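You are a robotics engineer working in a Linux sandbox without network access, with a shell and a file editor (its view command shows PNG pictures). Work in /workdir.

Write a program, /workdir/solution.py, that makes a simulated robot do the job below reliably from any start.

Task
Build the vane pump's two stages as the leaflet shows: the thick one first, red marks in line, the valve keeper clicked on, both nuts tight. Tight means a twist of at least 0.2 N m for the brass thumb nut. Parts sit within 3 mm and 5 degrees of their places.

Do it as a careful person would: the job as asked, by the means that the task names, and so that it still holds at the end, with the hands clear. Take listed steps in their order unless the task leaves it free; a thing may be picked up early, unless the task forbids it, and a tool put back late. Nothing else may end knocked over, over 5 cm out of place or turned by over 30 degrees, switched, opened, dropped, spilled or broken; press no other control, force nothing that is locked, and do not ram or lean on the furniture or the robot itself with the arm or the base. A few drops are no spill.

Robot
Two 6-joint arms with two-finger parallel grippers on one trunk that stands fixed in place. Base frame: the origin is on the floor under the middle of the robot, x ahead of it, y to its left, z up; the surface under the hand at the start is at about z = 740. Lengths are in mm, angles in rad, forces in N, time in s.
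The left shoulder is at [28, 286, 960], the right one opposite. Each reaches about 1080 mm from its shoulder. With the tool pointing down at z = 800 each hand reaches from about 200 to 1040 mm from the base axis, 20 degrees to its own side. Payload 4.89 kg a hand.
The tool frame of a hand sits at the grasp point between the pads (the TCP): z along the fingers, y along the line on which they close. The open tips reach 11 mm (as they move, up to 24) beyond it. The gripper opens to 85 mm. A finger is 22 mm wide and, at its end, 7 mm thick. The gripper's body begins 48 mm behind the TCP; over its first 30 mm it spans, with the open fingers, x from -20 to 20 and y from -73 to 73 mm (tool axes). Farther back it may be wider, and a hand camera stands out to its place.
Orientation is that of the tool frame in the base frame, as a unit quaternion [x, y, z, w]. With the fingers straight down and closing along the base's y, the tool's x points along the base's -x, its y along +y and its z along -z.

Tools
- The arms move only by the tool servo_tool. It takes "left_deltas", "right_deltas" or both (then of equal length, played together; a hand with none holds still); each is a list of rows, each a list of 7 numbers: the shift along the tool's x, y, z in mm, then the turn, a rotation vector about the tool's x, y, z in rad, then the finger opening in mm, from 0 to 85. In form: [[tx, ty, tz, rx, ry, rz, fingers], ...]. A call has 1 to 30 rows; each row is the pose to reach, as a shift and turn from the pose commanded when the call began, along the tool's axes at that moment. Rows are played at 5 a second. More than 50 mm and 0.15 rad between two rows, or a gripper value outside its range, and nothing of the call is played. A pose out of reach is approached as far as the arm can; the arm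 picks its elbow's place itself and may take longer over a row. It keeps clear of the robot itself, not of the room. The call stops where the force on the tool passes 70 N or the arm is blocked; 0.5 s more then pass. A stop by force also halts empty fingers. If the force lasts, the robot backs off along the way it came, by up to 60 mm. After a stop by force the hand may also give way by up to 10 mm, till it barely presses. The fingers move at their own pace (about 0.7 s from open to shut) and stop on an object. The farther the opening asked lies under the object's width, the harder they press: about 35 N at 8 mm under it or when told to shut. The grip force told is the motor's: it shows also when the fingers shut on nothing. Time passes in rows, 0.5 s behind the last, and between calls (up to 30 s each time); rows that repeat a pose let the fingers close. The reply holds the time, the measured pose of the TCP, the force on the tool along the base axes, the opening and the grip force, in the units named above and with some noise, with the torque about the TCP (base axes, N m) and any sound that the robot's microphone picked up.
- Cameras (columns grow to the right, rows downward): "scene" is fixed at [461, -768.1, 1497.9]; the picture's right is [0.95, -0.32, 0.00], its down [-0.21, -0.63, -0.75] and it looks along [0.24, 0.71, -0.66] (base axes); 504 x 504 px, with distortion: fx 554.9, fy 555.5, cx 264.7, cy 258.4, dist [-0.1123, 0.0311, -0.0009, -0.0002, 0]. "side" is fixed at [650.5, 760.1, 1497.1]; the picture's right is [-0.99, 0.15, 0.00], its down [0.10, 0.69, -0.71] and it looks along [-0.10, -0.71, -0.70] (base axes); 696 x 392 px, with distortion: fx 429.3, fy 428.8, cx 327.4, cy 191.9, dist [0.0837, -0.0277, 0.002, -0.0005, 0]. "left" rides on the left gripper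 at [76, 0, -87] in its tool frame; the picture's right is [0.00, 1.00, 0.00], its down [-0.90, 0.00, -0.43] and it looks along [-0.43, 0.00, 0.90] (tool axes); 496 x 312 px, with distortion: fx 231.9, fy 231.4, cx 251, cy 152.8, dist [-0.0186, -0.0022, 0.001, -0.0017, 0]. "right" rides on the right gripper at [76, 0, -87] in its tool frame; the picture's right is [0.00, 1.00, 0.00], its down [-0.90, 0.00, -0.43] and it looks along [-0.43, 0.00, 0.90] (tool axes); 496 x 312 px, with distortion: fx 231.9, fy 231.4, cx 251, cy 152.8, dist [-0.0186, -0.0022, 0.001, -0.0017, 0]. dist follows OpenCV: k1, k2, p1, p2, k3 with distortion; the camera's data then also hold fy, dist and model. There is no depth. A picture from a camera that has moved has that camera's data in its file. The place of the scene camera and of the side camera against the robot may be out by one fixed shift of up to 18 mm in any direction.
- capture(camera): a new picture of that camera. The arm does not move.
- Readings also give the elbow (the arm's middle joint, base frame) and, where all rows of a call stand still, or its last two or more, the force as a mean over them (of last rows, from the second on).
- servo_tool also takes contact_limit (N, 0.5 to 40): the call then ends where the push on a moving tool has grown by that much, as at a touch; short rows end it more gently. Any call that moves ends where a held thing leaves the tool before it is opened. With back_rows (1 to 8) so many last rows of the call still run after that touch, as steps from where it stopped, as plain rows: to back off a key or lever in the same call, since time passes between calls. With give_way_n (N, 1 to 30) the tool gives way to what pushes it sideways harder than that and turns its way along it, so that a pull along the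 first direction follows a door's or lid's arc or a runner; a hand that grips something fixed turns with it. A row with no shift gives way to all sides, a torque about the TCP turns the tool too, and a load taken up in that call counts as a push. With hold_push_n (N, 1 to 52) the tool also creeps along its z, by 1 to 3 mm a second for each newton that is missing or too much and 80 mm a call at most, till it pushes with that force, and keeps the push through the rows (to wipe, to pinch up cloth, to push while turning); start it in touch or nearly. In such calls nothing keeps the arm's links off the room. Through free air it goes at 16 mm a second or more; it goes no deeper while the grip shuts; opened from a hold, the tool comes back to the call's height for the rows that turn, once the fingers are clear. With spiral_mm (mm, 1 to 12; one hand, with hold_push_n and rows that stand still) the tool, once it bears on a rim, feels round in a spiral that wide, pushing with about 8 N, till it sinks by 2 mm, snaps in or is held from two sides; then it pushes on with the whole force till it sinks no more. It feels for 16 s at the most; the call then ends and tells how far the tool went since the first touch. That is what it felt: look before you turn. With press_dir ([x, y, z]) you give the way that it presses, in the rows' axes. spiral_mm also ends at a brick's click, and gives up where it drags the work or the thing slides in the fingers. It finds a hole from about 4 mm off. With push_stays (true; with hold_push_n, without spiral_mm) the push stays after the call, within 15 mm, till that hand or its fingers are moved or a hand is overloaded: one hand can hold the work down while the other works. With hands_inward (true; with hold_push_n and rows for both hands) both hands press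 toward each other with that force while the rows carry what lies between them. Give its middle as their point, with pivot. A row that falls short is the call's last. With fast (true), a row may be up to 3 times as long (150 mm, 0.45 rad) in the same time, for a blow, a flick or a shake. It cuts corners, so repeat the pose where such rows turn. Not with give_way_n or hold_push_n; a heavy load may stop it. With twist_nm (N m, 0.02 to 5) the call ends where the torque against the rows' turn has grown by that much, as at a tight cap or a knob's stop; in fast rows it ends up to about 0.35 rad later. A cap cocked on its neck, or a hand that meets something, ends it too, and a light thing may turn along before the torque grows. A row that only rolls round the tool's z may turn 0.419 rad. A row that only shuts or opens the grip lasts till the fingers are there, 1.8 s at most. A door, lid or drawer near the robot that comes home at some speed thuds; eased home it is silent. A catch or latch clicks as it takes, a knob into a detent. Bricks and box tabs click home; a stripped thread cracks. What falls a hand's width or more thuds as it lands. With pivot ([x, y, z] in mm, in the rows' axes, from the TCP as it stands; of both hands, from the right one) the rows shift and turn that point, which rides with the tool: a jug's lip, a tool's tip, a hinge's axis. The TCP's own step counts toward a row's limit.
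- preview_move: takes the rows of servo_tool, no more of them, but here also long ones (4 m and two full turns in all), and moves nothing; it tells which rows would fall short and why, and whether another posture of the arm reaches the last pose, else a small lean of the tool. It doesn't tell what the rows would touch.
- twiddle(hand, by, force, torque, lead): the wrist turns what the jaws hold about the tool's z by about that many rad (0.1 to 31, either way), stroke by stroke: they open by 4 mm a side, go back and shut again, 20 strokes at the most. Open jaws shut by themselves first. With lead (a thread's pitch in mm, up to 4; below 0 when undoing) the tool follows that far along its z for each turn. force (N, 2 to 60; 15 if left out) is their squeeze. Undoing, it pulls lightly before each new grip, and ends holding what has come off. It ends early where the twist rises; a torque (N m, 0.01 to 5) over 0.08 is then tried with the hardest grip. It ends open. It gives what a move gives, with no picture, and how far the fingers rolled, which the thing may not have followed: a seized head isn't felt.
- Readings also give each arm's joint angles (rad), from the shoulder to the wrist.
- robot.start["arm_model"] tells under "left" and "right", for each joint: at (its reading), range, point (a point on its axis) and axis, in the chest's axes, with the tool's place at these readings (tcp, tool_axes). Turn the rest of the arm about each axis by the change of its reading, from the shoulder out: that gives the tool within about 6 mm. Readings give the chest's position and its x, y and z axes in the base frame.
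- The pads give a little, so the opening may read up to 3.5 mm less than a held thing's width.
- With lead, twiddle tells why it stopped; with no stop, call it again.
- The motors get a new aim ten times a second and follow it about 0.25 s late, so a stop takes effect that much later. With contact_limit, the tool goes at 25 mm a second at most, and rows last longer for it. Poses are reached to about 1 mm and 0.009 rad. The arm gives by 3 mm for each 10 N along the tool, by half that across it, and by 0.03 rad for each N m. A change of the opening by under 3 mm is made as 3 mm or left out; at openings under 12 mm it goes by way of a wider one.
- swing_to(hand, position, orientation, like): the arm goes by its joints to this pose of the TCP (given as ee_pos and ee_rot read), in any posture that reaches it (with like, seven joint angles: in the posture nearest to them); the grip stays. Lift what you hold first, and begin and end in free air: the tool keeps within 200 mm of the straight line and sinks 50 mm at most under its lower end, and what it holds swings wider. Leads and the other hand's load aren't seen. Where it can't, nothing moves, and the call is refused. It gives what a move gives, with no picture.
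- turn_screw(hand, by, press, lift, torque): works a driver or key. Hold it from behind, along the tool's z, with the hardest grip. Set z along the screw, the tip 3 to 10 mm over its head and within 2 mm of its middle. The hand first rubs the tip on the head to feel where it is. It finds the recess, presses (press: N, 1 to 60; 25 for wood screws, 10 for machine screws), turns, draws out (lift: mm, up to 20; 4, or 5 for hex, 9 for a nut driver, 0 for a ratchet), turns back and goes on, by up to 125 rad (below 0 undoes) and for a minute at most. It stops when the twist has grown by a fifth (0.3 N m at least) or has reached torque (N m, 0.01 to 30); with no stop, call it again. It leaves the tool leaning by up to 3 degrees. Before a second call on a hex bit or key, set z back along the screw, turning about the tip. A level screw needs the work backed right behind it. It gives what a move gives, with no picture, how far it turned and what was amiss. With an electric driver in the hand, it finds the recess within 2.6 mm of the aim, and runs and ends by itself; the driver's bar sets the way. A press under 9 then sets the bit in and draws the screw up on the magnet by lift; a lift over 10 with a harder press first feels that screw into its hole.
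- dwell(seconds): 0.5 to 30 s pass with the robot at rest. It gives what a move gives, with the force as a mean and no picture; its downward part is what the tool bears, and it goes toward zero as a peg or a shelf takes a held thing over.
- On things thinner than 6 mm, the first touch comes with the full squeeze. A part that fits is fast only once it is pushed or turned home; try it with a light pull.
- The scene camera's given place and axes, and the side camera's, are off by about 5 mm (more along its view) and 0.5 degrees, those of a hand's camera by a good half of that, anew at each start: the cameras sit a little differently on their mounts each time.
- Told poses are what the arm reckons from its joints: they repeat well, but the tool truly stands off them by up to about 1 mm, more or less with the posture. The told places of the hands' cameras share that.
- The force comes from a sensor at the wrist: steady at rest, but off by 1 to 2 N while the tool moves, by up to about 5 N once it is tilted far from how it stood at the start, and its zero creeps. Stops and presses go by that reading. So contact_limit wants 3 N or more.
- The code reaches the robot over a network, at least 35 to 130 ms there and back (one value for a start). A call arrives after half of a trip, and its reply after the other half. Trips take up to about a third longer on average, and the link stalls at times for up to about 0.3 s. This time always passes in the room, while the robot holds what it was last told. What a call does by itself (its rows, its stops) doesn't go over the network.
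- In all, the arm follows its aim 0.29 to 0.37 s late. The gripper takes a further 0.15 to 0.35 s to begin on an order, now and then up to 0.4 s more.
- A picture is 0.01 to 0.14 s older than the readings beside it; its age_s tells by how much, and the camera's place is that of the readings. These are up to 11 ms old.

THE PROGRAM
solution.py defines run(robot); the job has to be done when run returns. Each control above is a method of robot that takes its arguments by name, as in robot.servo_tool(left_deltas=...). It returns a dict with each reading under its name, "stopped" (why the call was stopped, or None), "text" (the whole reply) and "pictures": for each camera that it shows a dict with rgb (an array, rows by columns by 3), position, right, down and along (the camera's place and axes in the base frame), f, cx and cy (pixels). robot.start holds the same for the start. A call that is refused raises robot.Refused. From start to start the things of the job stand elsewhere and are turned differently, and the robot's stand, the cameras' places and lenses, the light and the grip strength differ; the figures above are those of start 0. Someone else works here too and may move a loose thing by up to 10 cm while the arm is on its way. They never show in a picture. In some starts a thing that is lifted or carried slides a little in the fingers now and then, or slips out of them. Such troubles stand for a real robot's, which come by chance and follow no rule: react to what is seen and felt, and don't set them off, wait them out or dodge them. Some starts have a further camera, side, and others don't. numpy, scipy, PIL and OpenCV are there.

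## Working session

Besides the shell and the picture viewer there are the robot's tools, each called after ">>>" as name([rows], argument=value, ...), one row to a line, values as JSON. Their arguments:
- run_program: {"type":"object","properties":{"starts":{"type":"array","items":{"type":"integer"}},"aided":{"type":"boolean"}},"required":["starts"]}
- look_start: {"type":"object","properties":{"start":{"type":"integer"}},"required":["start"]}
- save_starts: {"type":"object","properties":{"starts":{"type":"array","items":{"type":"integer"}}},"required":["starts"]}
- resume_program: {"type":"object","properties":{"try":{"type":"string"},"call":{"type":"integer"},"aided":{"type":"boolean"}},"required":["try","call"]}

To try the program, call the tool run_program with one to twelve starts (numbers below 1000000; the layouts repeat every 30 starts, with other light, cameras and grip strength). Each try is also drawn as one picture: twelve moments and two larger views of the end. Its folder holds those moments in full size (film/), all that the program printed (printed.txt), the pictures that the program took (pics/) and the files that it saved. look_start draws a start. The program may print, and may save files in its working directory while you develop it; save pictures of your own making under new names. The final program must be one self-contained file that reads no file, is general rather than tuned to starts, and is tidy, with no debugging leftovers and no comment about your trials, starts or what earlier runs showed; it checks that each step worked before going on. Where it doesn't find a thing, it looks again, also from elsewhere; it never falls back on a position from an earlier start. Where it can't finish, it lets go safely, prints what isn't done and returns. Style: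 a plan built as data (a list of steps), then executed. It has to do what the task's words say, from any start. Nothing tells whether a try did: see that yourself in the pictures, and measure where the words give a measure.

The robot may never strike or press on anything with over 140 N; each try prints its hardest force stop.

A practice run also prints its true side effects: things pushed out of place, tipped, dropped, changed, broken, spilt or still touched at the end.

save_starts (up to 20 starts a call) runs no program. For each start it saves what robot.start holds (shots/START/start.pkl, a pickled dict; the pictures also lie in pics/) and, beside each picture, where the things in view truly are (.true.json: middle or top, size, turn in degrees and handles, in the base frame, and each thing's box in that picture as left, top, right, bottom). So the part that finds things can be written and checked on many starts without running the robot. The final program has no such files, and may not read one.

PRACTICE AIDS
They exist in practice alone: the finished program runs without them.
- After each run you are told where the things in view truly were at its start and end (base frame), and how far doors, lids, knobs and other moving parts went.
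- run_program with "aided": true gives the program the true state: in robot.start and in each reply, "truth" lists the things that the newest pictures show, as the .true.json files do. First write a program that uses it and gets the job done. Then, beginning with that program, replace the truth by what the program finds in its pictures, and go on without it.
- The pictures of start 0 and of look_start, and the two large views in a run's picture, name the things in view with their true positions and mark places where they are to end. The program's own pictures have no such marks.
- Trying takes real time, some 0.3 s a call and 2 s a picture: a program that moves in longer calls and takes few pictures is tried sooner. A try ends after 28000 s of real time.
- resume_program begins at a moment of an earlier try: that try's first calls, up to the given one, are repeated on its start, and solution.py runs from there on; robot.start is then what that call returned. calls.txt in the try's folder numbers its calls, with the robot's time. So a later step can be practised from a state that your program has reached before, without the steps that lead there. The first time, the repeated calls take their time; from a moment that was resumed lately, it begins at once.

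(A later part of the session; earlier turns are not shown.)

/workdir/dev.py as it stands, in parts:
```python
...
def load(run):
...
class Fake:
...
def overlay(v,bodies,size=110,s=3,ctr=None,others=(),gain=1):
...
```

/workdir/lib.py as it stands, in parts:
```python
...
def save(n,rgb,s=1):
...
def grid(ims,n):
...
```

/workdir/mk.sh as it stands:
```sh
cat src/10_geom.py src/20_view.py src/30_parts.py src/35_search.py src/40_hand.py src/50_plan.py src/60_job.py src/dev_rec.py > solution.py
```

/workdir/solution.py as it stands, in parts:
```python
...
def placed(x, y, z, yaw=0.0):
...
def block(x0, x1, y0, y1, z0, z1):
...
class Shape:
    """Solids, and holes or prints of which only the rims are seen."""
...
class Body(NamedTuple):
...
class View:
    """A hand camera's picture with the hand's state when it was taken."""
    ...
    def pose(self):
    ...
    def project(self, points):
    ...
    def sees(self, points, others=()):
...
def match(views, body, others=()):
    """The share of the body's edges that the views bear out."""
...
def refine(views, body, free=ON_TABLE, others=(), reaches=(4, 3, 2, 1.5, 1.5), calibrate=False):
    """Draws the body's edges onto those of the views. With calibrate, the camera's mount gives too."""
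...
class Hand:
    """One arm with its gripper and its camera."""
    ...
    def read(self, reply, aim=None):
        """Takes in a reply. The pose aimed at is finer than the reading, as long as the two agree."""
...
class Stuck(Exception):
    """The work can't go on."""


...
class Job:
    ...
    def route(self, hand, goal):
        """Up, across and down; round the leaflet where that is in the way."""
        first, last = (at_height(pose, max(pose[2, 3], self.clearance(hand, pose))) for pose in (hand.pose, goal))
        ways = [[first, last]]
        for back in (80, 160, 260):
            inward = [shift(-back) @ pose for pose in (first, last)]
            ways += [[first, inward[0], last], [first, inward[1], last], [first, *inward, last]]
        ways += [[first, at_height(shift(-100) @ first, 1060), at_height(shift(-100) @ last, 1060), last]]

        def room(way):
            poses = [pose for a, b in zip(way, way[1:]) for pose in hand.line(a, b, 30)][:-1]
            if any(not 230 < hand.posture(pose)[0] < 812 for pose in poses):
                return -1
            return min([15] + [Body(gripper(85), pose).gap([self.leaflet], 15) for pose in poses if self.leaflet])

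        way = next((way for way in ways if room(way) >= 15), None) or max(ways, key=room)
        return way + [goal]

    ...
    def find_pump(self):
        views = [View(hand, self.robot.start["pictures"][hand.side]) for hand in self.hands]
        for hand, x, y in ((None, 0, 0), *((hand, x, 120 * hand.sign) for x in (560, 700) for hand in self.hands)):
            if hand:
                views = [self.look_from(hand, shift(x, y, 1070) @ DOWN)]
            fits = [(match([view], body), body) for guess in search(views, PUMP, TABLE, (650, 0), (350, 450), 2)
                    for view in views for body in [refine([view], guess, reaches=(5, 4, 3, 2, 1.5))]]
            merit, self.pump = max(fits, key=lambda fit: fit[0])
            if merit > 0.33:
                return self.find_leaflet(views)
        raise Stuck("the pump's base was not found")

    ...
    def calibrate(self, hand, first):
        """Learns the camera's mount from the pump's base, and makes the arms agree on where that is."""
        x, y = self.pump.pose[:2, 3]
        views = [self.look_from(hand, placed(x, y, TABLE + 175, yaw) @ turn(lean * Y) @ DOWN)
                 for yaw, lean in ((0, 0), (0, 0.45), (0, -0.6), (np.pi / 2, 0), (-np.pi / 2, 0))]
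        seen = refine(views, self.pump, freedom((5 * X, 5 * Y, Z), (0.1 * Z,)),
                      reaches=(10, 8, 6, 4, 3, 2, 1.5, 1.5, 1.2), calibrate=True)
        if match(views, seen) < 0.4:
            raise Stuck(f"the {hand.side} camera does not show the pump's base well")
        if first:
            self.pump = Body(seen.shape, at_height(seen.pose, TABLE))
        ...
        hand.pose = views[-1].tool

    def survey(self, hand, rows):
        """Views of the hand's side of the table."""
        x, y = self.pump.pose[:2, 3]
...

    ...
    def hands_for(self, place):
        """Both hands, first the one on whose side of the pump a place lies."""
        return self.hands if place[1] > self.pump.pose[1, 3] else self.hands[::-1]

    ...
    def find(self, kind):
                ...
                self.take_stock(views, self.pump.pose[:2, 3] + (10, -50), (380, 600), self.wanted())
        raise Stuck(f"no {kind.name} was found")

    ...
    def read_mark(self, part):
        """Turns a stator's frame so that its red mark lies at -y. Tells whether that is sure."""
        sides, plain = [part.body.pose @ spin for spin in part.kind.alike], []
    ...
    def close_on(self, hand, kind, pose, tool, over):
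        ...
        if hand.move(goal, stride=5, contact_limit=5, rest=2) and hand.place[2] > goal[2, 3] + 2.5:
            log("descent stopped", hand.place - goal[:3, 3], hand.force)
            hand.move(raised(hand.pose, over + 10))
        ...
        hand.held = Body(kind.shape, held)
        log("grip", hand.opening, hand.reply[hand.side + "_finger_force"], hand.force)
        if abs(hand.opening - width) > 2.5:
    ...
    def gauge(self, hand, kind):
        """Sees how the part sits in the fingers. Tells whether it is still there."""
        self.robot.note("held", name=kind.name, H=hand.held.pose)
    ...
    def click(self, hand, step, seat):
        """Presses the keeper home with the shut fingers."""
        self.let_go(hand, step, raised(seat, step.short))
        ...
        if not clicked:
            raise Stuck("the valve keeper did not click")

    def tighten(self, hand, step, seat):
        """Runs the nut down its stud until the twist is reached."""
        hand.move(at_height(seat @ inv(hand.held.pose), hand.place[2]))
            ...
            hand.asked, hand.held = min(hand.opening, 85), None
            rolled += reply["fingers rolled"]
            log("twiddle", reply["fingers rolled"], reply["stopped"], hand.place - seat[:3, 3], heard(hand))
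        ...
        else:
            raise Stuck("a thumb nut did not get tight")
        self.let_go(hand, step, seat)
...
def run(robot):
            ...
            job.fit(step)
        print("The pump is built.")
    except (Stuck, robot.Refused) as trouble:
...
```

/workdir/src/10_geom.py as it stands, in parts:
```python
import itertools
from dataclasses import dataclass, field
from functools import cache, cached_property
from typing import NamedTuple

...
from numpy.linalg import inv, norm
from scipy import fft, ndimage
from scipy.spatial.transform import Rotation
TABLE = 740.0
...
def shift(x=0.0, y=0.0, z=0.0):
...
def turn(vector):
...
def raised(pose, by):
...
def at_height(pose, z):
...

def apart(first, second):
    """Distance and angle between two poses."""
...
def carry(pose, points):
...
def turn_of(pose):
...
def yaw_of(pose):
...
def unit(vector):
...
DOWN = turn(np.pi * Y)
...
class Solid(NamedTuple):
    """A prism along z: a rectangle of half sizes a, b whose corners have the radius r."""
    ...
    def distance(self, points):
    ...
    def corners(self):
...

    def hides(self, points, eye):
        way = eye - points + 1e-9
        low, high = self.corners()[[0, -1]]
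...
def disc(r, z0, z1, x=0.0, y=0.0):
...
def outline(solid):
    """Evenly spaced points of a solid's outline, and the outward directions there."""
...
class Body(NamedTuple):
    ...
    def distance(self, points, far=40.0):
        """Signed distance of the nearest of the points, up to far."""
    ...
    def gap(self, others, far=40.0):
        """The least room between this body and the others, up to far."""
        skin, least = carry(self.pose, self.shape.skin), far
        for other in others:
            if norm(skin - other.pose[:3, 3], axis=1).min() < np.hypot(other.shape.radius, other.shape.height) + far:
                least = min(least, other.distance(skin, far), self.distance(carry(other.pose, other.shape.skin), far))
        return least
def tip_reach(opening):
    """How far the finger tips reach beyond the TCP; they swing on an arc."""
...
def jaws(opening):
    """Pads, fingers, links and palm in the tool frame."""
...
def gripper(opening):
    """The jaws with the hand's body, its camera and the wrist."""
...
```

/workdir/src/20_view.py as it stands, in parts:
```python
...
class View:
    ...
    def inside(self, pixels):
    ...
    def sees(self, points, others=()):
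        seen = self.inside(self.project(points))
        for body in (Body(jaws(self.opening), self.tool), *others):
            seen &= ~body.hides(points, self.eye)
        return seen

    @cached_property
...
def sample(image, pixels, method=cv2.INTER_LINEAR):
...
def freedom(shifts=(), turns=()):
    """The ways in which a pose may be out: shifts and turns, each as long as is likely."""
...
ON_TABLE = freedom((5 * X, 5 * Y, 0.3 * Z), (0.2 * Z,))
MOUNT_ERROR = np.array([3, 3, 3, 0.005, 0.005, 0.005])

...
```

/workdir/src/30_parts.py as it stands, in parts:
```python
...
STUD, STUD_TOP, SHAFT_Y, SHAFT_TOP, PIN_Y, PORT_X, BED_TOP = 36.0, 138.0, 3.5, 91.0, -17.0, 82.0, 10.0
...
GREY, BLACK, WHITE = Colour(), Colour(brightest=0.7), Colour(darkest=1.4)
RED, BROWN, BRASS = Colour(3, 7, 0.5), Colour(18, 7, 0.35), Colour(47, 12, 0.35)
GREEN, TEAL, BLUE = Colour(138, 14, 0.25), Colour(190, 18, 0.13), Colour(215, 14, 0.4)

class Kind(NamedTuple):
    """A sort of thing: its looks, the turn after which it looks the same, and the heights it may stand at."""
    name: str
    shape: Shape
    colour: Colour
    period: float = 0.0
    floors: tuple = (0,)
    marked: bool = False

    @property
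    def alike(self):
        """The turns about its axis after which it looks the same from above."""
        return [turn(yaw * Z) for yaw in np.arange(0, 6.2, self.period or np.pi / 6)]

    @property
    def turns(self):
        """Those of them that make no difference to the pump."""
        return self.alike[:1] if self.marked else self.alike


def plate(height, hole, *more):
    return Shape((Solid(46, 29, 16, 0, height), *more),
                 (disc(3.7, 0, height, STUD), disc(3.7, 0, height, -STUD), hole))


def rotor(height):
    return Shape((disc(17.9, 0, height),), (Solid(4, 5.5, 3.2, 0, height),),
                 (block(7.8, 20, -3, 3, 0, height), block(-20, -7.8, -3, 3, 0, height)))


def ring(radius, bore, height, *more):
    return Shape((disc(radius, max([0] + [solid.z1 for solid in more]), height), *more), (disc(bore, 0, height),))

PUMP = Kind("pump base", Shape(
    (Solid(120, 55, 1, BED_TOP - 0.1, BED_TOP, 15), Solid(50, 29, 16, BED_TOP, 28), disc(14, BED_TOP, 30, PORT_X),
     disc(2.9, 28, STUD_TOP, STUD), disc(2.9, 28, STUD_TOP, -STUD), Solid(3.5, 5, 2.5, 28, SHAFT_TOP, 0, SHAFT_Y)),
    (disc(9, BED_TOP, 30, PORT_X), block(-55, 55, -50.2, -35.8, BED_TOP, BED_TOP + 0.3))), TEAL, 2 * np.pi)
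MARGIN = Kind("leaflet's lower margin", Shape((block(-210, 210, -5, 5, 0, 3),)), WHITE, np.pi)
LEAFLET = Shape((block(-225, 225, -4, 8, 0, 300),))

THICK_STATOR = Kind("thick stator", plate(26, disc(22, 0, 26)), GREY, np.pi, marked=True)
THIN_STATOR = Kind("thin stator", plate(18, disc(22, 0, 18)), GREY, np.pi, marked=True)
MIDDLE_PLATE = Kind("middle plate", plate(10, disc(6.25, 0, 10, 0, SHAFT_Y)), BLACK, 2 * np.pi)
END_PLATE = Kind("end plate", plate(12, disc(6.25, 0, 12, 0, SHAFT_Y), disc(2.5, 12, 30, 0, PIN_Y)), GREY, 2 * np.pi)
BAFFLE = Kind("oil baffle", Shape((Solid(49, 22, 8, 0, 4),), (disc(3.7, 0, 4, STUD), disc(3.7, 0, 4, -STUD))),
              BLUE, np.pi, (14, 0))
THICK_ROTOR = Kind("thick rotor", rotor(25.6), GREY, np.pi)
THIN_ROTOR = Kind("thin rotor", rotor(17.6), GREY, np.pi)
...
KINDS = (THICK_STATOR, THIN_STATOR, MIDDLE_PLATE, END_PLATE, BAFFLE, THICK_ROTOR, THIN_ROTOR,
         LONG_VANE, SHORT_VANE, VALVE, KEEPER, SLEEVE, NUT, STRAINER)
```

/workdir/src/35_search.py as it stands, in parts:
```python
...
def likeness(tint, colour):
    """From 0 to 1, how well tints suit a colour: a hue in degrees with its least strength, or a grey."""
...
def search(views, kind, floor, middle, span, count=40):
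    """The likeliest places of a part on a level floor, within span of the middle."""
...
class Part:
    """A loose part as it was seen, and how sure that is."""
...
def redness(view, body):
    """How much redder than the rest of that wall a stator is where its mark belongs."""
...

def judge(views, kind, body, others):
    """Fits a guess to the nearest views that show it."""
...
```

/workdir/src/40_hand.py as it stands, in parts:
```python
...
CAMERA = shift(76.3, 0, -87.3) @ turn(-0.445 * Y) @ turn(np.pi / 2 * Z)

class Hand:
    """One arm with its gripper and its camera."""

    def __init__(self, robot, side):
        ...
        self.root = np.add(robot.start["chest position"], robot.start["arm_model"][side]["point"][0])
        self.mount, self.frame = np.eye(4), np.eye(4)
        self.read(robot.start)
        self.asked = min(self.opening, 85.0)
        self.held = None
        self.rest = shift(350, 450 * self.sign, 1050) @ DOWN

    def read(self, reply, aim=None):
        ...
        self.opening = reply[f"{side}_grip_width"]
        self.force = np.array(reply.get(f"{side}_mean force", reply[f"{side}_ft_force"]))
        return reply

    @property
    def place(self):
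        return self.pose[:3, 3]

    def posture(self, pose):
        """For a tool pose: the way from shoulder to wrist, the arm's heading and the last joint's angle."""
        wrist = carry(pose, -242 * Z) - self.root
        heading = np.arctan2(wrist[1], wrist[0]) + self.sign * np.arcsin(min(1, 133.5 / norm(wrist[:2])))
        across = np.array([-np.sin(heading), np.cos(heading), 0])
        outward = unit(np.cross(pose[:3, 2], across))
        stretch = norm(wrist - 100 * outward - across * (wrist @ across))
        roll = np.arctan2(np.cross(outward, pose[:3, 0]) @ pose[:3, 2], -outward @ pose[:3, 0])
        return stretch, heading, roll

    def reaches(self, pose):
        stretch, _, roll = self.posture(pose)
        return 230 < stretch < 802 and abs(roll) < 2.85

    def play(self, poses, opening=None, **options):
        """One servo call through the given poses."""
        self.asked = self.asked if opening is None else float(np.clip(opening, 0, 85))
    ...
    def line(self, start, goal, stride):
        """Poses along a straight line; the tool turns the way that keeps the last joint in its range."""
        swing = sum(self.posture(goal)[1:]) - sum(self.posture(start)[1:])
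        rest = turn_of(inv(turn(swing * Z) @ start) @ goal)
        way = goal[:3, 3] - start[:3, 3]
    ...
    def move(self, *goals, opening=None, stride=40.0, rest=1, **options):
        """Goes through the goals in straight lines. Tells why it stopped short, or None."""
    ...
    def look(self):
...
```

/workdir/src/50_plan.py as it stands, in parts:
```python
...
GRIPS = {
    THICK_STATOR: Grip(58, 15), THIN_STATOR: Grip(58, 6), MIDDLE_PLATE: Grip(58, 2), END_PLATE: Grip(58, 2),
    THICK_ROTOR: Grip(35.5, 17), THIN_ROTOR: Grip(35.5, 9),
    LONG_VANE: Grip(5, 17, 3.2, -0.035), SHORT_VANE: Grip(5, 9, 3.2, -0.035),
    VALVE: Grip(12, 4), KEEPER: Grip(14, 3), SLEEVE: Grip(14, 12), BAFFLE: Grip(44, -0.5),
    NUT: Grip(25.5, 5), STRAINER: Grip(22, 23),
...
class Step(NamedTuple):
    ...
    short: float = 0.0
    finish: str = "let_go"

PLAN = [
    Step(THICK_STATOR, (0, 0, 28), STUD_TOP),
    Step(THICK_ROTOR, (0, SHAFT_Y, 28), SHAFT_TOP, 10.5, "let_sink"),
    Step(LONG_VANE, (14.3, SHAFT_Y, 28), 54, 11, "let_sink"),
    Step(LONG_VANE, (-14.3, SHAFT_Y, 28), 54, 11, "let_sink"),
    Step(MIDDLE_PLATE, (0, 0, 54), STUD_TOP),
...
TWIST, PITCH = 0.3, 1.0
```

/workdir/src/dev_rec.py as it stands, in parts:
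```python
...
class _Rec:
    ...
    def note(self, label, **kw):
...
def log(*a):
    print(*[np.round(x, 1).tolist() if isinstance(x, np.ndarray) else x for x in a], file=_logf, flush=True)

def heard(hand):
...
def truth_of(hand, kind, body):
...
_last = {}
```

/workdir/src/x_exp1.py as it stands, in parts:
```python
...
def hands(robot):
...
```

View /workdir/v/a.png

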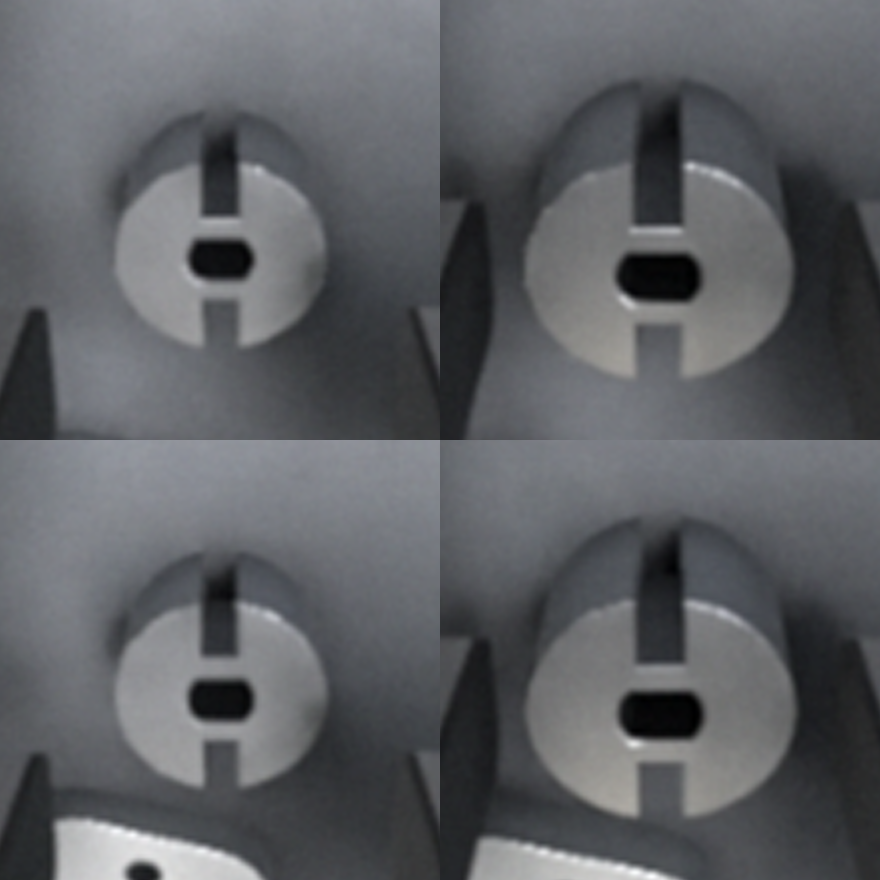

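```bash
cd /workdir; cat > t15.py <<'EOF'
import solution as S, numpy as np
from dev import *
ims=[]
for run,pos,lo in (('018_start7',(668,-264,750),360),('018_start11',(798,-214,750),352),('018_start4',(573,-186,750),140)):
    R=load(run); H={s:S.Hand(Fake(R[0][2]),s) for s in('left','right')}
    c=[];pos=np.array(pos,float)
    for i,(n,kw,r) in enumerate(R[1:]):
        if n=='capture':
            h=H[kw['camera']]; v=S.View(h,r['pictures'][h.side])
            if i>lo+60 and v.sees(pos+[(0,0,0),(35,0,0),(-35,0,0),(0,40,0),(0,-40,0)]).all(): c.append((np.linalg.norm(v.eye-pos),i,v))
            names={t['name'] for t in r.get('truth',[])}
        elif n!='note':
            for h in H.values(): h.read(r)
    c.sort(key=lambda a:a[0]); print(len(c))
    for a in c[:1]+c[-1:]: ims.append(overlay(a[2],[],200,1.7,ctr=a[2].project(pos),gain=1.2))
save('a',grid(ims,3))
EOF
python t15.py
```

```text
30
45
8
```

View /workdir/v/a.png

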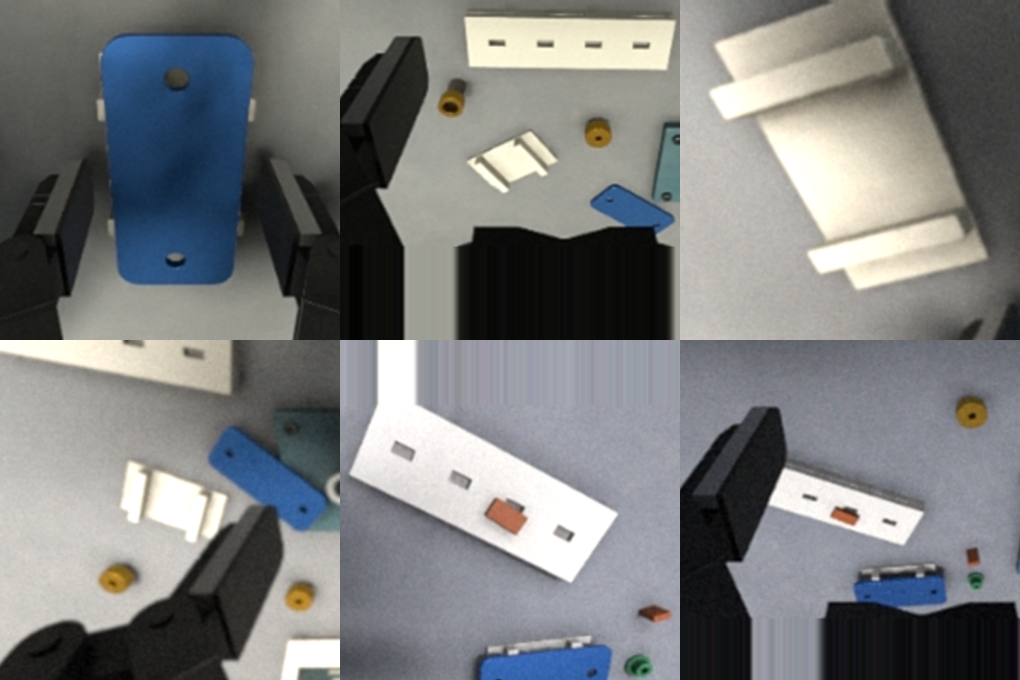

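```bash
cd /workdir; cat >> dev.py <<'EOF'

def views_of(run):
    """job (calibrated as in the run) and every view, with its call number and truth"""
    import solution as S
    R=load(run); H={s:S.Hand(Fake(R[0][2]),s) for s in('left','right')}
    out=[]; note=None; cal={'left':[],'right':[]}; job=S.Job(Fake(R[0][2])); job.hands=list(H.values()); job.find_pump(); k=0
    for n,kw,r in R[1:]:
        if n=='note': note=kw; continue
        k+=1
        if n=='capture':
            h=H[kw['camera']]; v=S.View(h,r['pictures'][h.side]); v.truth=r.get('truth',[]); v.n=k; v.note=note; note=None; cal[h.side].append(v); out.append(v)
            if len(cal[h.side])==5:
                it=iter(cal[h.side]); job.look_from=lambda *a: next(it); job.calibrate(h,h.side=='right')
        else:
            for h in H.values(): h.read(r)
    return job,out
EOF
cat > t16.py <<'EOF'
import solution as S, numpy as np
from dev import *
from solution import block,Shape,Body,placed
from scipy.optimize import minimize
job,V=views_of('018_start11')
pos=np.array([798,-214,750.])
W=sorted([v for v in V if v.n>352 and v.sees(pos+[(0,0,0),(35,0,0),(-35,0,0),(0,40,0),(0,-40,0)]).all()],key=lambda v:np.linalg.norm(v.eye-pos))
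W=W[:1]+W[8::7][:5]
def sh(a,b,t,x,w,c): return Shape((block(-a,a,-b,b,0,t),block(x-w,x+w,-c,c,t,14),block(-x-w,-x+w,-c,c,t,14)))
p=[40,25,3,25,4,25]; b=S.refine(W,Body(sh(*p),placed(798,-214,740,np.radians(-115))))
for it in range(2):
  for i in range(6):
    c=[(S.match(W,Body(sh(*(p[:i]+[p[i]+d]+p[i+1:])),b.pose)),p[i]+d) for d in np.arange(-3,3.1,.5) if p[i]+d>0]; p[i]=float(max(c)[1])
  b=S.refine(W,Body(sh(*p),b.pose)); print(p,S.match(W,b),b.pose[:3,3])
ims=[overlay(v,[b],170,2) for v in W[:3]]
job,V=views_of('018_start4'); pos=np.array([581,-167,754.])
W=[v for v in V if v.n>140 and v.sees(pos+[(0,0,0),(35,0,0),(-35,0,0),(0,60,0),(0,-60,0)]).all()][:5]
def sh(a,b,t,w,c): return Shape((block(-a,a,-b,b,0,t),),tuple(block(x-w,x+w,-c,c,t-6,t) for x in(-60,-20,20,60)))
p=[85,25,14,7,3.5]; b=S.refine(W,Body(sh(*p),placed(581,-167,740,np.radians(-114))),reaches=(8,5,3,2))
for it in range(2):
  for i in range(5):
    c=[(S.match(W,Body(sh(*(p[:i]+[p[i]+d]+p[i+1:])),b.pose)),p[i]+d) for d in np.arange(-3,3.1,.5) if p[i]+d>0]; p[i]=float(max(c)[1])
  b=S.refine(W,Body(sh(*p),b.pose)); print(p,S.match(W,b),b.pose[:3,3])
ims+=[overlay(v,[b],170,2) for v in W[:3]]
save('a',grid(ims,3))
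EOF
python t16.py
```

```text
[40.0, 25.0, 3.0, 24.0, 3.5, 24.5] 0.5775028468418969 [ 797.60299111 -212.80389227  739.82660922]
[40.0, 25.0, 3.5, 24.0, 3.5, 24.5] 0.5808069142596981 [ 797.48915222 -212.70865847  739.76473109]
[84.5, 25.0, 14.0, 7.0, 3.5] 0.4421687372173898 [ 580.22251045 -167.88309259  740.3748919 ]
[84.5, 25.0, 14.0, 7.0, 3.5] 0.4420048690045832 [ 580.21818156 -167.86782737  740.3978142 ]
```

View /workdir/v/a.png

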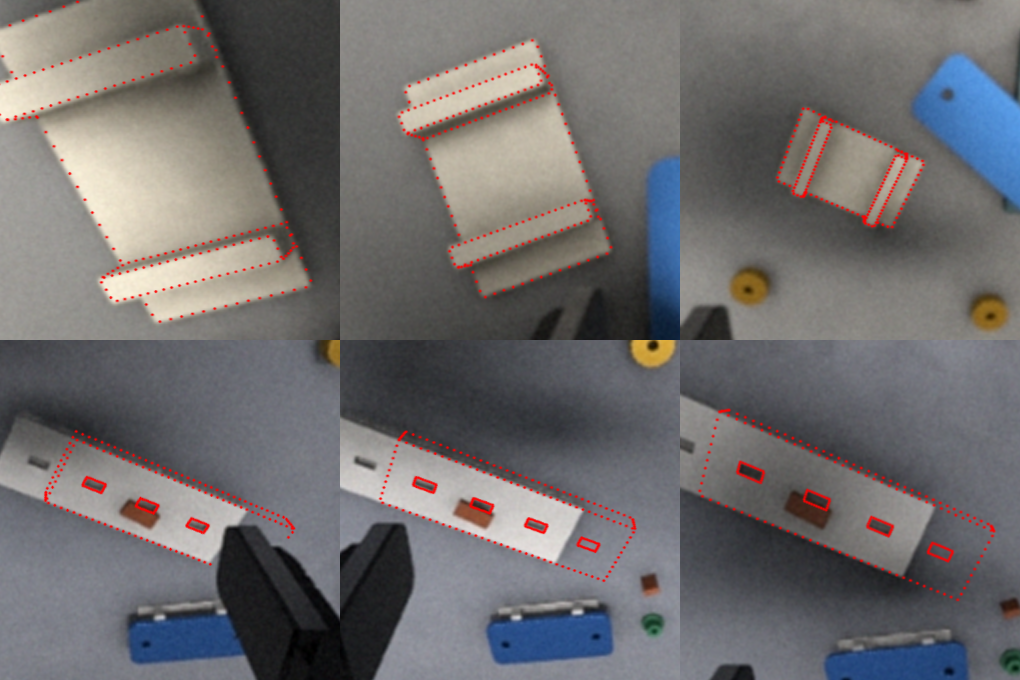

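```bash
cd /workdir; mkdir -p old; cp -r src old/src_018; python - <<'EOF'
p='src/10_geom.py'; s=open(p).read()
s=s.replace('''def apart(first, second):''','''def facing(x, z):
    """The turned pose with these axes."""
    pose = np.eye(4)
    pose[:3, :3] = np.c_[x, np.cross(z, x), z]
    return pose


def apart(first, second):''')
s=s.replace('''    def hides(self, points, eye):
        back = inv(self.pose)''','''    @property
    def skin(self):
        return carry(self.pose, self.shape.skin)

    @property
    def deck(self):
        """The height of the first solid's top, on which other things may come to lie."""
        return self.pose[2, 3] + self.shape.solids[0].z1

    def beside(self, point):
        """How far a point lies outside that solid's outline."""
        return self.shape.solids[0].across(carry(inv(self.pose), point))

    def hides(self, points, eye):
        back = inv(self.pose)''')
s=s.replace('''        skin, least = carry(self.pose, self.shape.skin), far''','''        skin, least = self.skin, far''')
s=s.replace("self.distance(carry(other.pose, other.shape.skin), far))","self.distance(other.skin, far))")
open(p,'w').write(s)

p='src/20_view.py'; s=open(p).read()
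s=s.replace('''        seen = self.inside(self.project(points))
        for body in (Body(jaws(self.opening), self.tool), *others):
            seen &= ~body.hides(points, self.eye)
        return seen
''','''        seen = self.inside(self.project(points)) & ~Body(jaws(self.opening), self.tool).hides(points, self.eye)
        for body in others:
            seen &= ~body.hides(points + Z, self.eye)
        return seen
''')
s=s.replace('''MOUNT_ERROR =''','''ANY_WAY = freedom((5 * X, 5 * Y, 5 * Z), (0.3 * X, 0.3 * Y, 0.3 * Z))
MOUNT_ERROR =''')
open(p,'w').write(s)

p='src/30_parts.py'; s=open(p).read()
a=s.index('class Kind'); b=s.index('    @property\n    def alike')
s=s[:a]+'''class Kind(NamedTuple):
    """A sort of thing: its looks, the turn after which it looks the same, the heights it may stand at
    and the turns about x and y by which it may have fallen over."""
    name: str
    shape: Shape
    colour: Colour
    period: float = 0.0
    floors: tuple = (0,)
    falls: tuple = ()
    marked: bool = False

'''+s[b:]
s=s.replace('''        return self.alike[:1] if self.marked else self.alike
''','''        return self.alike[:1] if self.marked else self.alike

    @property
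    def reversible(self):
        """Whether it is the same either way up."""
        return UPSIDE_DOWN not in self.falls


ON_SIDE, ON_EDGE, UPSIDE_DOWN = (np.pi / 2, 0), (0, np.pi / 2), (np.pi, 0)


def toppled(angle):
    """The falls of a round part whose ends differ."""
    return (angle, 0), (-angle, 0), UPSIDE_DOWN
''')
a=s.index('THICK_ROTOR = '); b=s.index('KINDS = ')
s=s[:a]+'''THICK_ROTOR = Kind("thick rotor", rotor(25.6), GREY, np.pi, falls=(ON_SIDE, ON_EDGE))
THIN_ROTOR = Kind("thin rotor", rotor(17.6), GREY, np.pi, falls=(ON_SIDE, ON_EDGE))
LONG_VANE = Kind("long vane", Shape((block(-6, 6, -2.5, 2.5, 0, 25),)), BROWN, np.pi, (8, 0), (ON_SIDE, ON_EDGE))
SHORT_VANE = Kind("short vane", Shape((block(-6, 6, -2.5, 2.5, 0, 17),)), BROWN, np.pi, falls=(ON_SIDE, ON_EDGE))
VALVE = Kind("exhaust valve", ring(6, 3, 11, disc(9.5, 0, 2)), GREEN, falls=toppled(1.94))
KEEPER = Kind("valve keeper", Shape((disc(7, 0, 12),), (disc(2.6, 0, 0.1),)), RED, falls=toppled(np.pi / 2))
SLEEVE = Kind("spacer sleeve", ring(7, 3.8, 26), GREY, falls=(ON_SIDE,))
NUT = Kind("thumb nut", ring(12.8, 3.3, 16), BRASS, falls=(ON_SIDE,))
STRAINER = Kind("inlet strainer", ring(11, 6.7, 30, disc(8, 0, 22)), BRASS, falls=toppled(1.43))
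'''+s[b:]
s=s.replace('''LEAFLET = Shape((block(-225, 225, -4, 8, 0, 300),))
''','''LEAFLET = Shape((block(-225, 225, -4, 8, 0, 300),))
VANE_BLOCK = Kind("vane block", Shape((block(-85, 85, -25, 25, 0, 14),),
                                      tuple(block(x - 7, x + 7, -3.5, 3.5, 8, 14) for x in (-60, -20, 20, 60))), GREY, np.pi)
BAFFLE_REST = Shape((block(-40, 40, -25, 25, 0, 3), *(block(x - 3.5, x + 3.5, -25, 25, 3, 14) for x in (-24, 24))))
''')
open(p,'w').write(s)

p='src/35_search.py'; s=open(p).read()
a=s.index('def judge')
s=s[:a]+'''def judge(views, kind, body, others, free=ON_TABLE, reaches=(3, 2, 1.5, 1.5)):
    """Fits a guess to the nearest views that show it."""
    face = kind.shape.face * (1, 1, 0.5 + 0.5 * body.pose[2, 2])
    shown = [(view, view.sees(carry(body.pose, face), others)) for view in views]
    shown = sorted((pair for pair in shown if pair[1].mean() > 0.6), key=lambda pair: norm(pair[0].eye - body.middle))[:3]
    if not shown:
        return Part(kind, body, 0.0)
    views = [view for view, _ in shown]
    body = refine(views, body, free, others, reaches)
    colour = np.mean([likeness(sample(view.tint, view.project(carry(body.pose, face[seen]))), kind.colour).mean()
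                      for view, seen in shown])
    return Part(kind, body, match(views, body, others) * min(1, colour / 0.7))


@cache
def rests(kind):
    """Each pose in which a part may lie on a floor at the origin, with the outline to search for."""
    found = [(np.eye(4), kind)]
    for fall in kind.falls:
        skin = carry(turn((*fall, 0)), kind.shape.skin)
        low, size = skin.min(0), np.ptp(skin, axis=0)
        rolls = kind.shape.solids[0].r > 1 and fall != UPSIDE_DOWN
        top = Solid(*size[:2] / 2, size[:2].min() / 2 if fall == UPSIDE_DOWN else 0.5, 0, size[2] * (0.65 if rolls else 1))
        found.append((shift(*-(low + size * (0.5, 0.5, 0))) @ turn((*fall, 0)), Kind(kind.name, Shape((top,)), kind.colour, np.pi)))
    return found


def guesses(views, kind, decks, middle, span, fallen=True):
    """Runs of likely poses, the best first: one for each way that the part may lie and each floor."""
    for rest, looks in rests(kind)[:None if fallen else 1]:
        for floor, deck in [(TABLE + floor, None) for floor in looks.floors] + [(deck.deck, deck) for deck in decks]:
            low, high = np.subtract(middle[:2], span), np.add(middle[:2], span)
            if deck:
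                low, high = np.maximum(low, deck.skin[:, :2].min(0)), np.minimum(high, deck.skin[:, :2].max(0))
            if (low < high).all():
                yield [Body(kind.shape, body.pose @ rest) for body in search(views, looks, floor, (low + high) / 2, (high - low) / 2)
                       if not deck or deck.beside(body.middle) < 3]


def buried(body, others):
    """Whether a body would stand inside or under one of the others."""
    foot = np.array([[*body.middle[:2], body.skin[:, 2].min() + 7]])
    return any(other.hides(foot, foot[0] + 20 * Z)[0] for other in others)


def overlap(first, second):
    """Whether two parts claim the same room."""
    if min(first.skin[:, 2].max() - second.skin[:, 2].min(), second.skin[:, 2].max() - first.skin[:, 2].min()) < 2:
        return False
    return any(a.beside(b.middle) < b.shape.solids[0].b * 0.8 for a, b in ((first, second), (second, first)))


def take_stock(views, kinds, decks, others, middle, span, fallen=False, taken=(), count=6):
    """The loose parts within span of the middle, where no room is taken. The big ones claim theirs first."""
    stock = []

    def free(body):
        return not (any(overlap(body, other) for other in (*taken, *(part.body for part in stock))) or buried(body, others))

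    for least, most in ((40, 100), (15, 40), (0, 15)):
        seen = [judge(views, kind, body, others) for kind in kinds if least < kind.shape.radius <= most
                for bodies in guesses(views, kind, decks, middle, span, fallen)
                for body in itertools.islice(filter(free, bodies), count)]
        for part in sorted(seen, key=lambda part: -part.merit):
            if part.merit > 0.25 and free(part.body):
                stock.append(part)
    return stock


def identify(views, kinds, decks, others, place):
    """The best reading of what lies at a place. The first kind is the one expected, and level poses go first."""
    def merit(part):
        return part.merit + 0.05 * (part.kind == kinds[0])

    level = [judge(views, kind, body, others) for kind in kinds for bodies in guesses(views, kind, decks, place, 20)
             for body in bodies[:2] if not buried(body, others)]
    level = sorted(level, key=merit, reverse=True)[:5]
    tilted = [judge(views, part.kind, part.body, others, ANY_WAY, (6, 4, 4, 3, 2, 1.5, 1.5)) for part in level]
    return max(level + tilted, key=lambda part: merit(part) - 0.06 * (part in tilted), default=None)
'''
open(p,'w').write(s)

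p='src/40_hand.py'; s=open(p).read()
s=s.replace('''class Hand:
''','''class Slipped(Exception):
    """The part has left the fingers."""


class Hand:
''')
s=s.replace('''        self.mount, self.frame = np.eye(4), np.eye(4)
        self.read(robot.start)
        self.asked = min(self.opening, 85.0)
        self.held = None
''','''        self.mount, self.frame = np.eye(4), np.eye(4)
        self.held = None
        self.read(robot.start)
        self.asked = min(self.opening, 85.0)
''')
s=s.replace('''        self.force = np.array(reply.get(f"{side}_mean force", reply[f"{side}_ft_force"]))
        return reply
''','''        self.force = np.array(reply.get(f"{side}_mean force", reply[f"{side}_ft_force"]))
        if self.held and self.opening < self.asked + 2:
            self.held = None
            raise Slipped
        return reply
''')
a=s.index('    def posture'); b=s.index('    def play')
s=s[:a]+'''    def posture(self, pose):
        """What a tool pose asks of the arm."""
        wrist = carry(pose, -242 * Z) - self.root
        heading = np.arctan2(wrist[1], wrist[0]) + self.sign * np.arcsin(min(1, 133.5 / norm(wrist[:2])))
        across = np.array([-np.sin(heading), np.cos(heading), 0])
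        outward = unit(np.cross(pose[:3, 2], across))
        knuckle = wrist - 100 * outward
        forearm = knuckle - across * (wrist @ across)
        roll = np.arctan2(np.cross(outward, pose[:3, 0]) @ pose[:3, 2], -outward @ pose[:3, 0])
        return Posture(norm(forearm), heading, roll, self.root + [wrist, knuckle, forearm])

    def reaches(self, pose):
        posture = self.posture(pose)
        return 230 < posture.stretch < 802 and abs(posture.roll) < 2.85 and posture.joints[:, 2].min() > TABLE + 100

'''+s[b:]
s=s.replace('''        swing = sum(self.posture(goal)[1:]) - sum(self.posture(start)[1:])
''','''        before, after = self.posture(start), self.posture(goal)
        swing = after.heading + after.roll - before.heading - before.roll
''')
s=s.replace('''class Slipped''','''class Posture(NamedTuple):
    """The way from shoulder to wrist, the arm's heading, the last joint's angle and the places of the wrist's joints."""
    stretch: float
    heading: float
    roll: float
    joints: np.ndarray


class Slipped''')
open(p,'w').write(s)
EOF
cat > src/60_job.py <<'EOF'


# ---------------------------------------------------------------- getting about

class Stuck(Exception):
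    """The work can't go on."""


class Bench:
    """The two hands, what is known to stand on the table, and the ways round it."""

    def __init__(self, robot):
        self.robot = robot
        self.hands = [Hand(robot, side) for side in ("left", "right")]
        self.pump = self.leaflet = None
        self.holders, self.fitted, self.stock = [], [], []

    @property
    def fixtures(self):
        return [body for body in (self.pump, self.leaflet, *self.holders, *self.fitted) if body]

    def obstacles(self, but=None):
        return self.fixtures + [part.body for part in self.stock if part is not but]

    @property
    def decks(self):
        """The bodies on which a part may come to lie."""
        stack = [body for body in self.fitted if body.shape.radius > 40]
        loose = [part.body for part in self.stock if part.kind.shape.radius > 40 and part.body.pose[2, 2] > 0.99]
        return [self.pump, *self.holders, *stack[-1:], *loose]

    def hands_for(self, place):
        """Both hands, first the one on whose side of the pump a place lies."""
        return self.hands if place[1] > self.pump.pose[1, 3] else self.hands[::-1]

    def clearance(self, hand, pose):
        """The tool's height at which the hand and its load pass over the loose parts and the studs."""
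        points = Body(gripper(round(hand.opening)), pose).skin
        if hand.held:
            points = np.vstack([points, carry(pose, hand.held.skin)])
        over_pump = norm(points[:, :2] - self.pump.pose[:2, 3], axis=1) < 90 if self.pump else True
        return pose[2, 3] + (TABLE + np.where(over_pump, STUD_TOP + 12, 48 if hand.held else 88) - points[:, 2]).max()

    def hop(self, hand, corners):
        """Poses through the corners, raised as far as what lies under them asks."""
        poses = corners[:1] + [pose for a, b in zip(corners, corners[1:]) for pose in hand.line(a, b, 35)]
        needs = np.array([self.clearance(hand, pose) for pose in poses])
        needs = np.maximum(needs[:-1], needs[1:])
        needs[0], needs[-1] = max(needs[0], corners[0][2, 3]), max(needs[-1], corners[-1][2, 3])
        heights = np.minimum(np.maximum.accumulate(needs), np.maximum.accumulate(needs[::-1])[::-1])
        way = [corners[0]]
        for start, end, height in zip(poses, poses[1:], heights):
            way += [at_height(start, height)] * int(abs(height - way[-1][2, 3]) > 6) + [at_height(end, height)]
        return way[1:]

    def route(self, hand, goal):
        """Up, across and down; round the leaflet where that is in the way."""
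        detours = [[]]
        for back in (80, 160, 260):
            inward = [shift(-back) @ pose for pose in (hand.pose, goal)]
            detours += [inward[:1], inward[1:], inward]

        def room(way):
            if any(not 230 < hand.posture(pose).stretch < 812 for pose in way[:-1]):
                return -1
            return min([15] + [Body(gripper(85), pose).gap([self.leaflet], 15) for pose in way[1:-1] if self.leaflet])

        ways, rooms = [], []
        for detour in detours:
            ways.append(self.hop(hand, [hand.pose, *detour, goal]))
            rooms.append(room(ways[-1]))
            if rooms[-1] >= 15:
                break
        return ways[np.argmax(rooms)] + [goal]

    def park(self, hand):
        if apart(hand.pose, hand.rest)[0] > 20:
            hand.move(*self.route(hand, hand.rest))

    def travel(self, hand, goal, opening=None):
        """Brings a hand to a pose in free air, with the other one out of the way. Tells whether it got there."""
        self.park(next(other for other in self.hands if other is not hand))
        for _ in range(2):
            low = self.clearance(hand, hand.pose) - hand.place[2]
            if opening is not None and opening > hand.opening + 3 and low > 0:
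                hand.move(raised(hand.pose, low), rest=0)
            if not hand.move(*self.route(hand, goal), opening=opening, rest=2):
                break
            hand.move(raised(hand.pose, 40))
        return np.less(apart(hand.pose, goal), (4, 0.04)).all()

    def can_stand(self, hand, pose):
        return hand.reaches(pose) and Body(gripper(85), pose).gap(self.fixtures, 12) >= 12

    def look_from(self, hand, pose):
        self.travel(hand, pose, 85)
        return hand.look()

    def can_see(self, hand, pose, points):
        eye = carry(pose, CAMERA[:3, 3])
        return self.can_stand(hand, pose) and not any(body.hides(points, eye).any() for body in self.fixtures)


# ---------------------------------------------------------------- finding things

class Lookout(Bench):
    """Finds the pump and the loose parts."""

    def __init__(self, robot):
        super().__init__(robot)
        self.blanks = []

    def find_pump(self):
        views = [View(hand, self.robot.start["pictures"][hand.side]) for hand in self.hands]
        for hand, x, y in ((None, 0, 0), *((hand, x, 120 * hand.sign) for x in (560, 700) for hand in self.hands)):
            if hand:
                views = [self.look_from(hand, shift(x, y, 1070) @ DOWN)]
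            fits = [(match([view], body), body) for guess in search(views, PUMP, TABLE, (650, 0), (350, 450), 2)
                    for view in views for body in [refine([view], guess, reaches=(5, 4, 3, 2, 1.5))]]
            merit, pump = max(fits, key=lambda fit: fit[0])
            if merit > 0.33:
                self.pump = pump
                return self.find_leaflet(views)
        raise Stuck("the pump's base was not found")

    def find_leaflet(self, views):
        margin = search(views, MARGIN, TABLE, carry(self.pump.pose, 200 * Y)[:2], (100, 200), 1)[0].pose
        if margin[:3, 1] @ self.pump.pose[:3, 1] < 0:
            margin = margin @ turn(np.pi * Z)
        self.leaflet = Body(LEAFLET, margin @ shift(0, -5) @ turn(-0.49 * X))

    def calibrate(self, hand, first):
        """Learns the camera's mount from the pump's base, and makes the arms agree on where that is."""
        x, y = self.pump.pose[:2, 3]
        views = [self.look_from(hand, placed(x, y, TABLE + 175, yaw) @ turn(lean * Y) @ DOWN)
                 for yaw, lean in ((0, 0), (0, 0.45), (0, -0.6), (np.pi / 2, 0), (-np.pi / 2, 0))]
        seen = refine(views, self.pump, freedom((5 * X, 5 * Y, Z), (0.1 * Z,)),
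                      reaches=(10, 8, 6, 4, 3, 2, 1.5, 1.5, 1.2), calibrate=True)
        if match(views, seen) < 0.4:
            raise Stuck(f"the {hand.side} camera does not show the pump's base well")
        if first:
            self.pump = Body(seen.shape, at_height(seen.pose, TABLE))
        hand.frame = self.pump.pose @ inv(seen.pose)
        hand.pose = views[-1].tool

    def scan(self, hand, middle, rows, columns):
        """Views from a grid round the middle; where the hand can't stand, from farther back."""
        views = []
        for index, aside in enumerate(columns):
            for ahead in rows[::(-1) ** index]:
                poses = (shift(middle[0] + ahead - back, middle[1] + aside, TABLE + 195) @ DOWN for back in (0, 30, 60))
                pose = next((pose for pose in poses if self.can_stand(hand, pose)), None)
                views += [] if pose is None else [self.look_from(hand, pose)]
        return views

    def survey(self, hand, rows):
        """Views of the hand's side of the table."""
        return self.scan(hand, self.pump.pose[:2, 3], rows, (110, 300) if hand.sign > 0 else (-60, -240, -420))

    def get_ready(self):
        """Finds the pump, the leaflet, the loose parts and their holders."""
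        self.find_pump()
        views = []
        for hand in self.hands[::-1]:
            self.calibrate(hand, first=not views)
            views += self.survey(hand, (-200, -60, 80))
        self.find_leaflet(views)
        middle, span = self.pump.pose[:2, 3] + (10, -50), (320, 540)
        self.holders = [part.body for part in take_stock(views, [VANE_BLOCK], [], self.fixtures, middle, span)[:1]]
        self.stock = take_stock(views, KINDS, [self.pump], self.fixtures, middle, span)
        self.holders += [Body(BAFFLE_REST, at_height(part.body.pose, TABLE)) for part in self.stock
                         if part.kind == BAFFLE and part.body.pose[2, 3] > TABLE + 12]
        log("holders", [b.pose[:3, 3] for b in self.holders], len(self.stock))

    def seek(self, kind, views, middle, span):
        """Adds to the stock what the views show of a kind, however it lies."""
        def may_carry(part):
            return kind.colour.hue is not None and part.kind.colour != kind.colour and part.kind.shape.radius > 40

        taken = [part.body for part in self.stock if part.merit > 0.35 and not may_carry(part)]
        seen = take_stock(views, [kind], self.decks, self.fixtures, middle, span, True, taken, 4)
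        seen = [part for part in seen if all(norm(part.body.middle - blank) > 10 for blank in self.blanks)][:4]
        log("seek", [(part.body.middle, round(part.merit, 2), tilt_of(part.body)) for part in seen], truth_all(kind))
        self.stock += seen
        return seen

    def seek_near(self, kind, place):
        self.robot.note("seek", name=kind.name, place=place)
        return self.seek(kind, self.scan(self.hands_for(place)[0], place, (-130, -20, 90), (-90, 90)), place, 220)

    def seek_everywhere(self, kind, rows):
        views = [view for hand in self.hands for view in self.survey(hand, rows)]
        return self.seek(kind, views, self.pump.pose[:2, 3] + (10, -50), (380, 600))

    def look_at(self, place):
        """Three views of a place from different sides, if they can be had."""
        views = []
        for hand, yaw, height, (ahead, aside) in itertools.product(
                self.hands_for(place), (0, 0.8, -0.8, 1.6, -1.6), (92, 160), ((0, 70), (55, 0), (0, -70), (-70, 0))):
            pose = placed(*place + height * Z, yaw) @ shift(ahead, aside) @ DOWN
            sight = unit(carry(pose, CAMERA[:3, 3]) - place)
            if all(norm(sight - unit(view.eye - place)) > 0.35 for view in views) and self.can_see(hand, pose, place[None] + 2 * Z):
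                views.append(self.look_from(hand, pose))
                if len(views) == 3:
                    break
        return views

    def inspect(self, part):
        """Puts what really lies at a part's place into the stock in its stead."""
        kind, place = part.kind, part.body.middle
        self.stock.remove(part)
        self.robot.note("inspect", name=kind.name, pose=part.body.pose)
        rivals = [other for other in KINDS if other != kind and other.colour == kind.colour
                  and 0.7 < other.shape.radius / kind.shape.radius < 1.4]
        seen = identify(self.look_at(place), [kind, *rivals], self.decks, self.fixtures, place)
        log("inspect", seen and (seen.kind.name, round(seen.merit, 2), tilt_of(seen.body), seen.body.middle, truth_of(None, seen.kind, seen.body)))
        if seen is None or seen.merit < 0.33:
            self.blanks.append(place)
            return None
        if seen.kind != kind:
            self.blanks.append(place)
        self.stock = [other for other in self.stock if other.kind != seen.kind or not overlap(other.body, seen.body)] + [seen]
        return seen

    def find(self, kind):
        """A loose part of a kind, seen from close by. Where none is left, the whole table is searched."""
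        surveys = [(-270, -130, 10, 150), (-320, -200, -70, 70, 200)]
        while True:
            part = max((part for part in self.stock if part.kind == kind), key=lambda part: part.merit, default=None)
            if part is None and not surveys:
                raise Stuck(f"no {kind.name} was found")
            if part is None:
                self.seek_everywhere(kind, surveys.pop(0))
                continue
            seen = self.inspect(part)
            if seen and seen.kind == kind and (not kind.marked or self.read_mark(seen)):
                return seen
            if seen and seen.kind == kind:
                seen.merit -= 0.1
                self.doubts = getattr(self, "doubts", 0) + 1
                if self.doubts > 4:
                    raise Stuck("mark")
            elif part.merit > 0.35:
                self.seek_near(kind, part.body.middle)

    def read_mark(self, part):
        """Turns a stator's frame so that its red mark lies at -y. Tells whether that is sure."""
        plain = []
        for side in sorted((part.body.pose @ spin for spin in part.kind.alike), key=lambda side: -side[0, 1]):
            level, wall = placed(*side[:3, 3], yaw_of(side)), carry(side, [(x, -29.5, 9) for x in (-12, 0, 12)])
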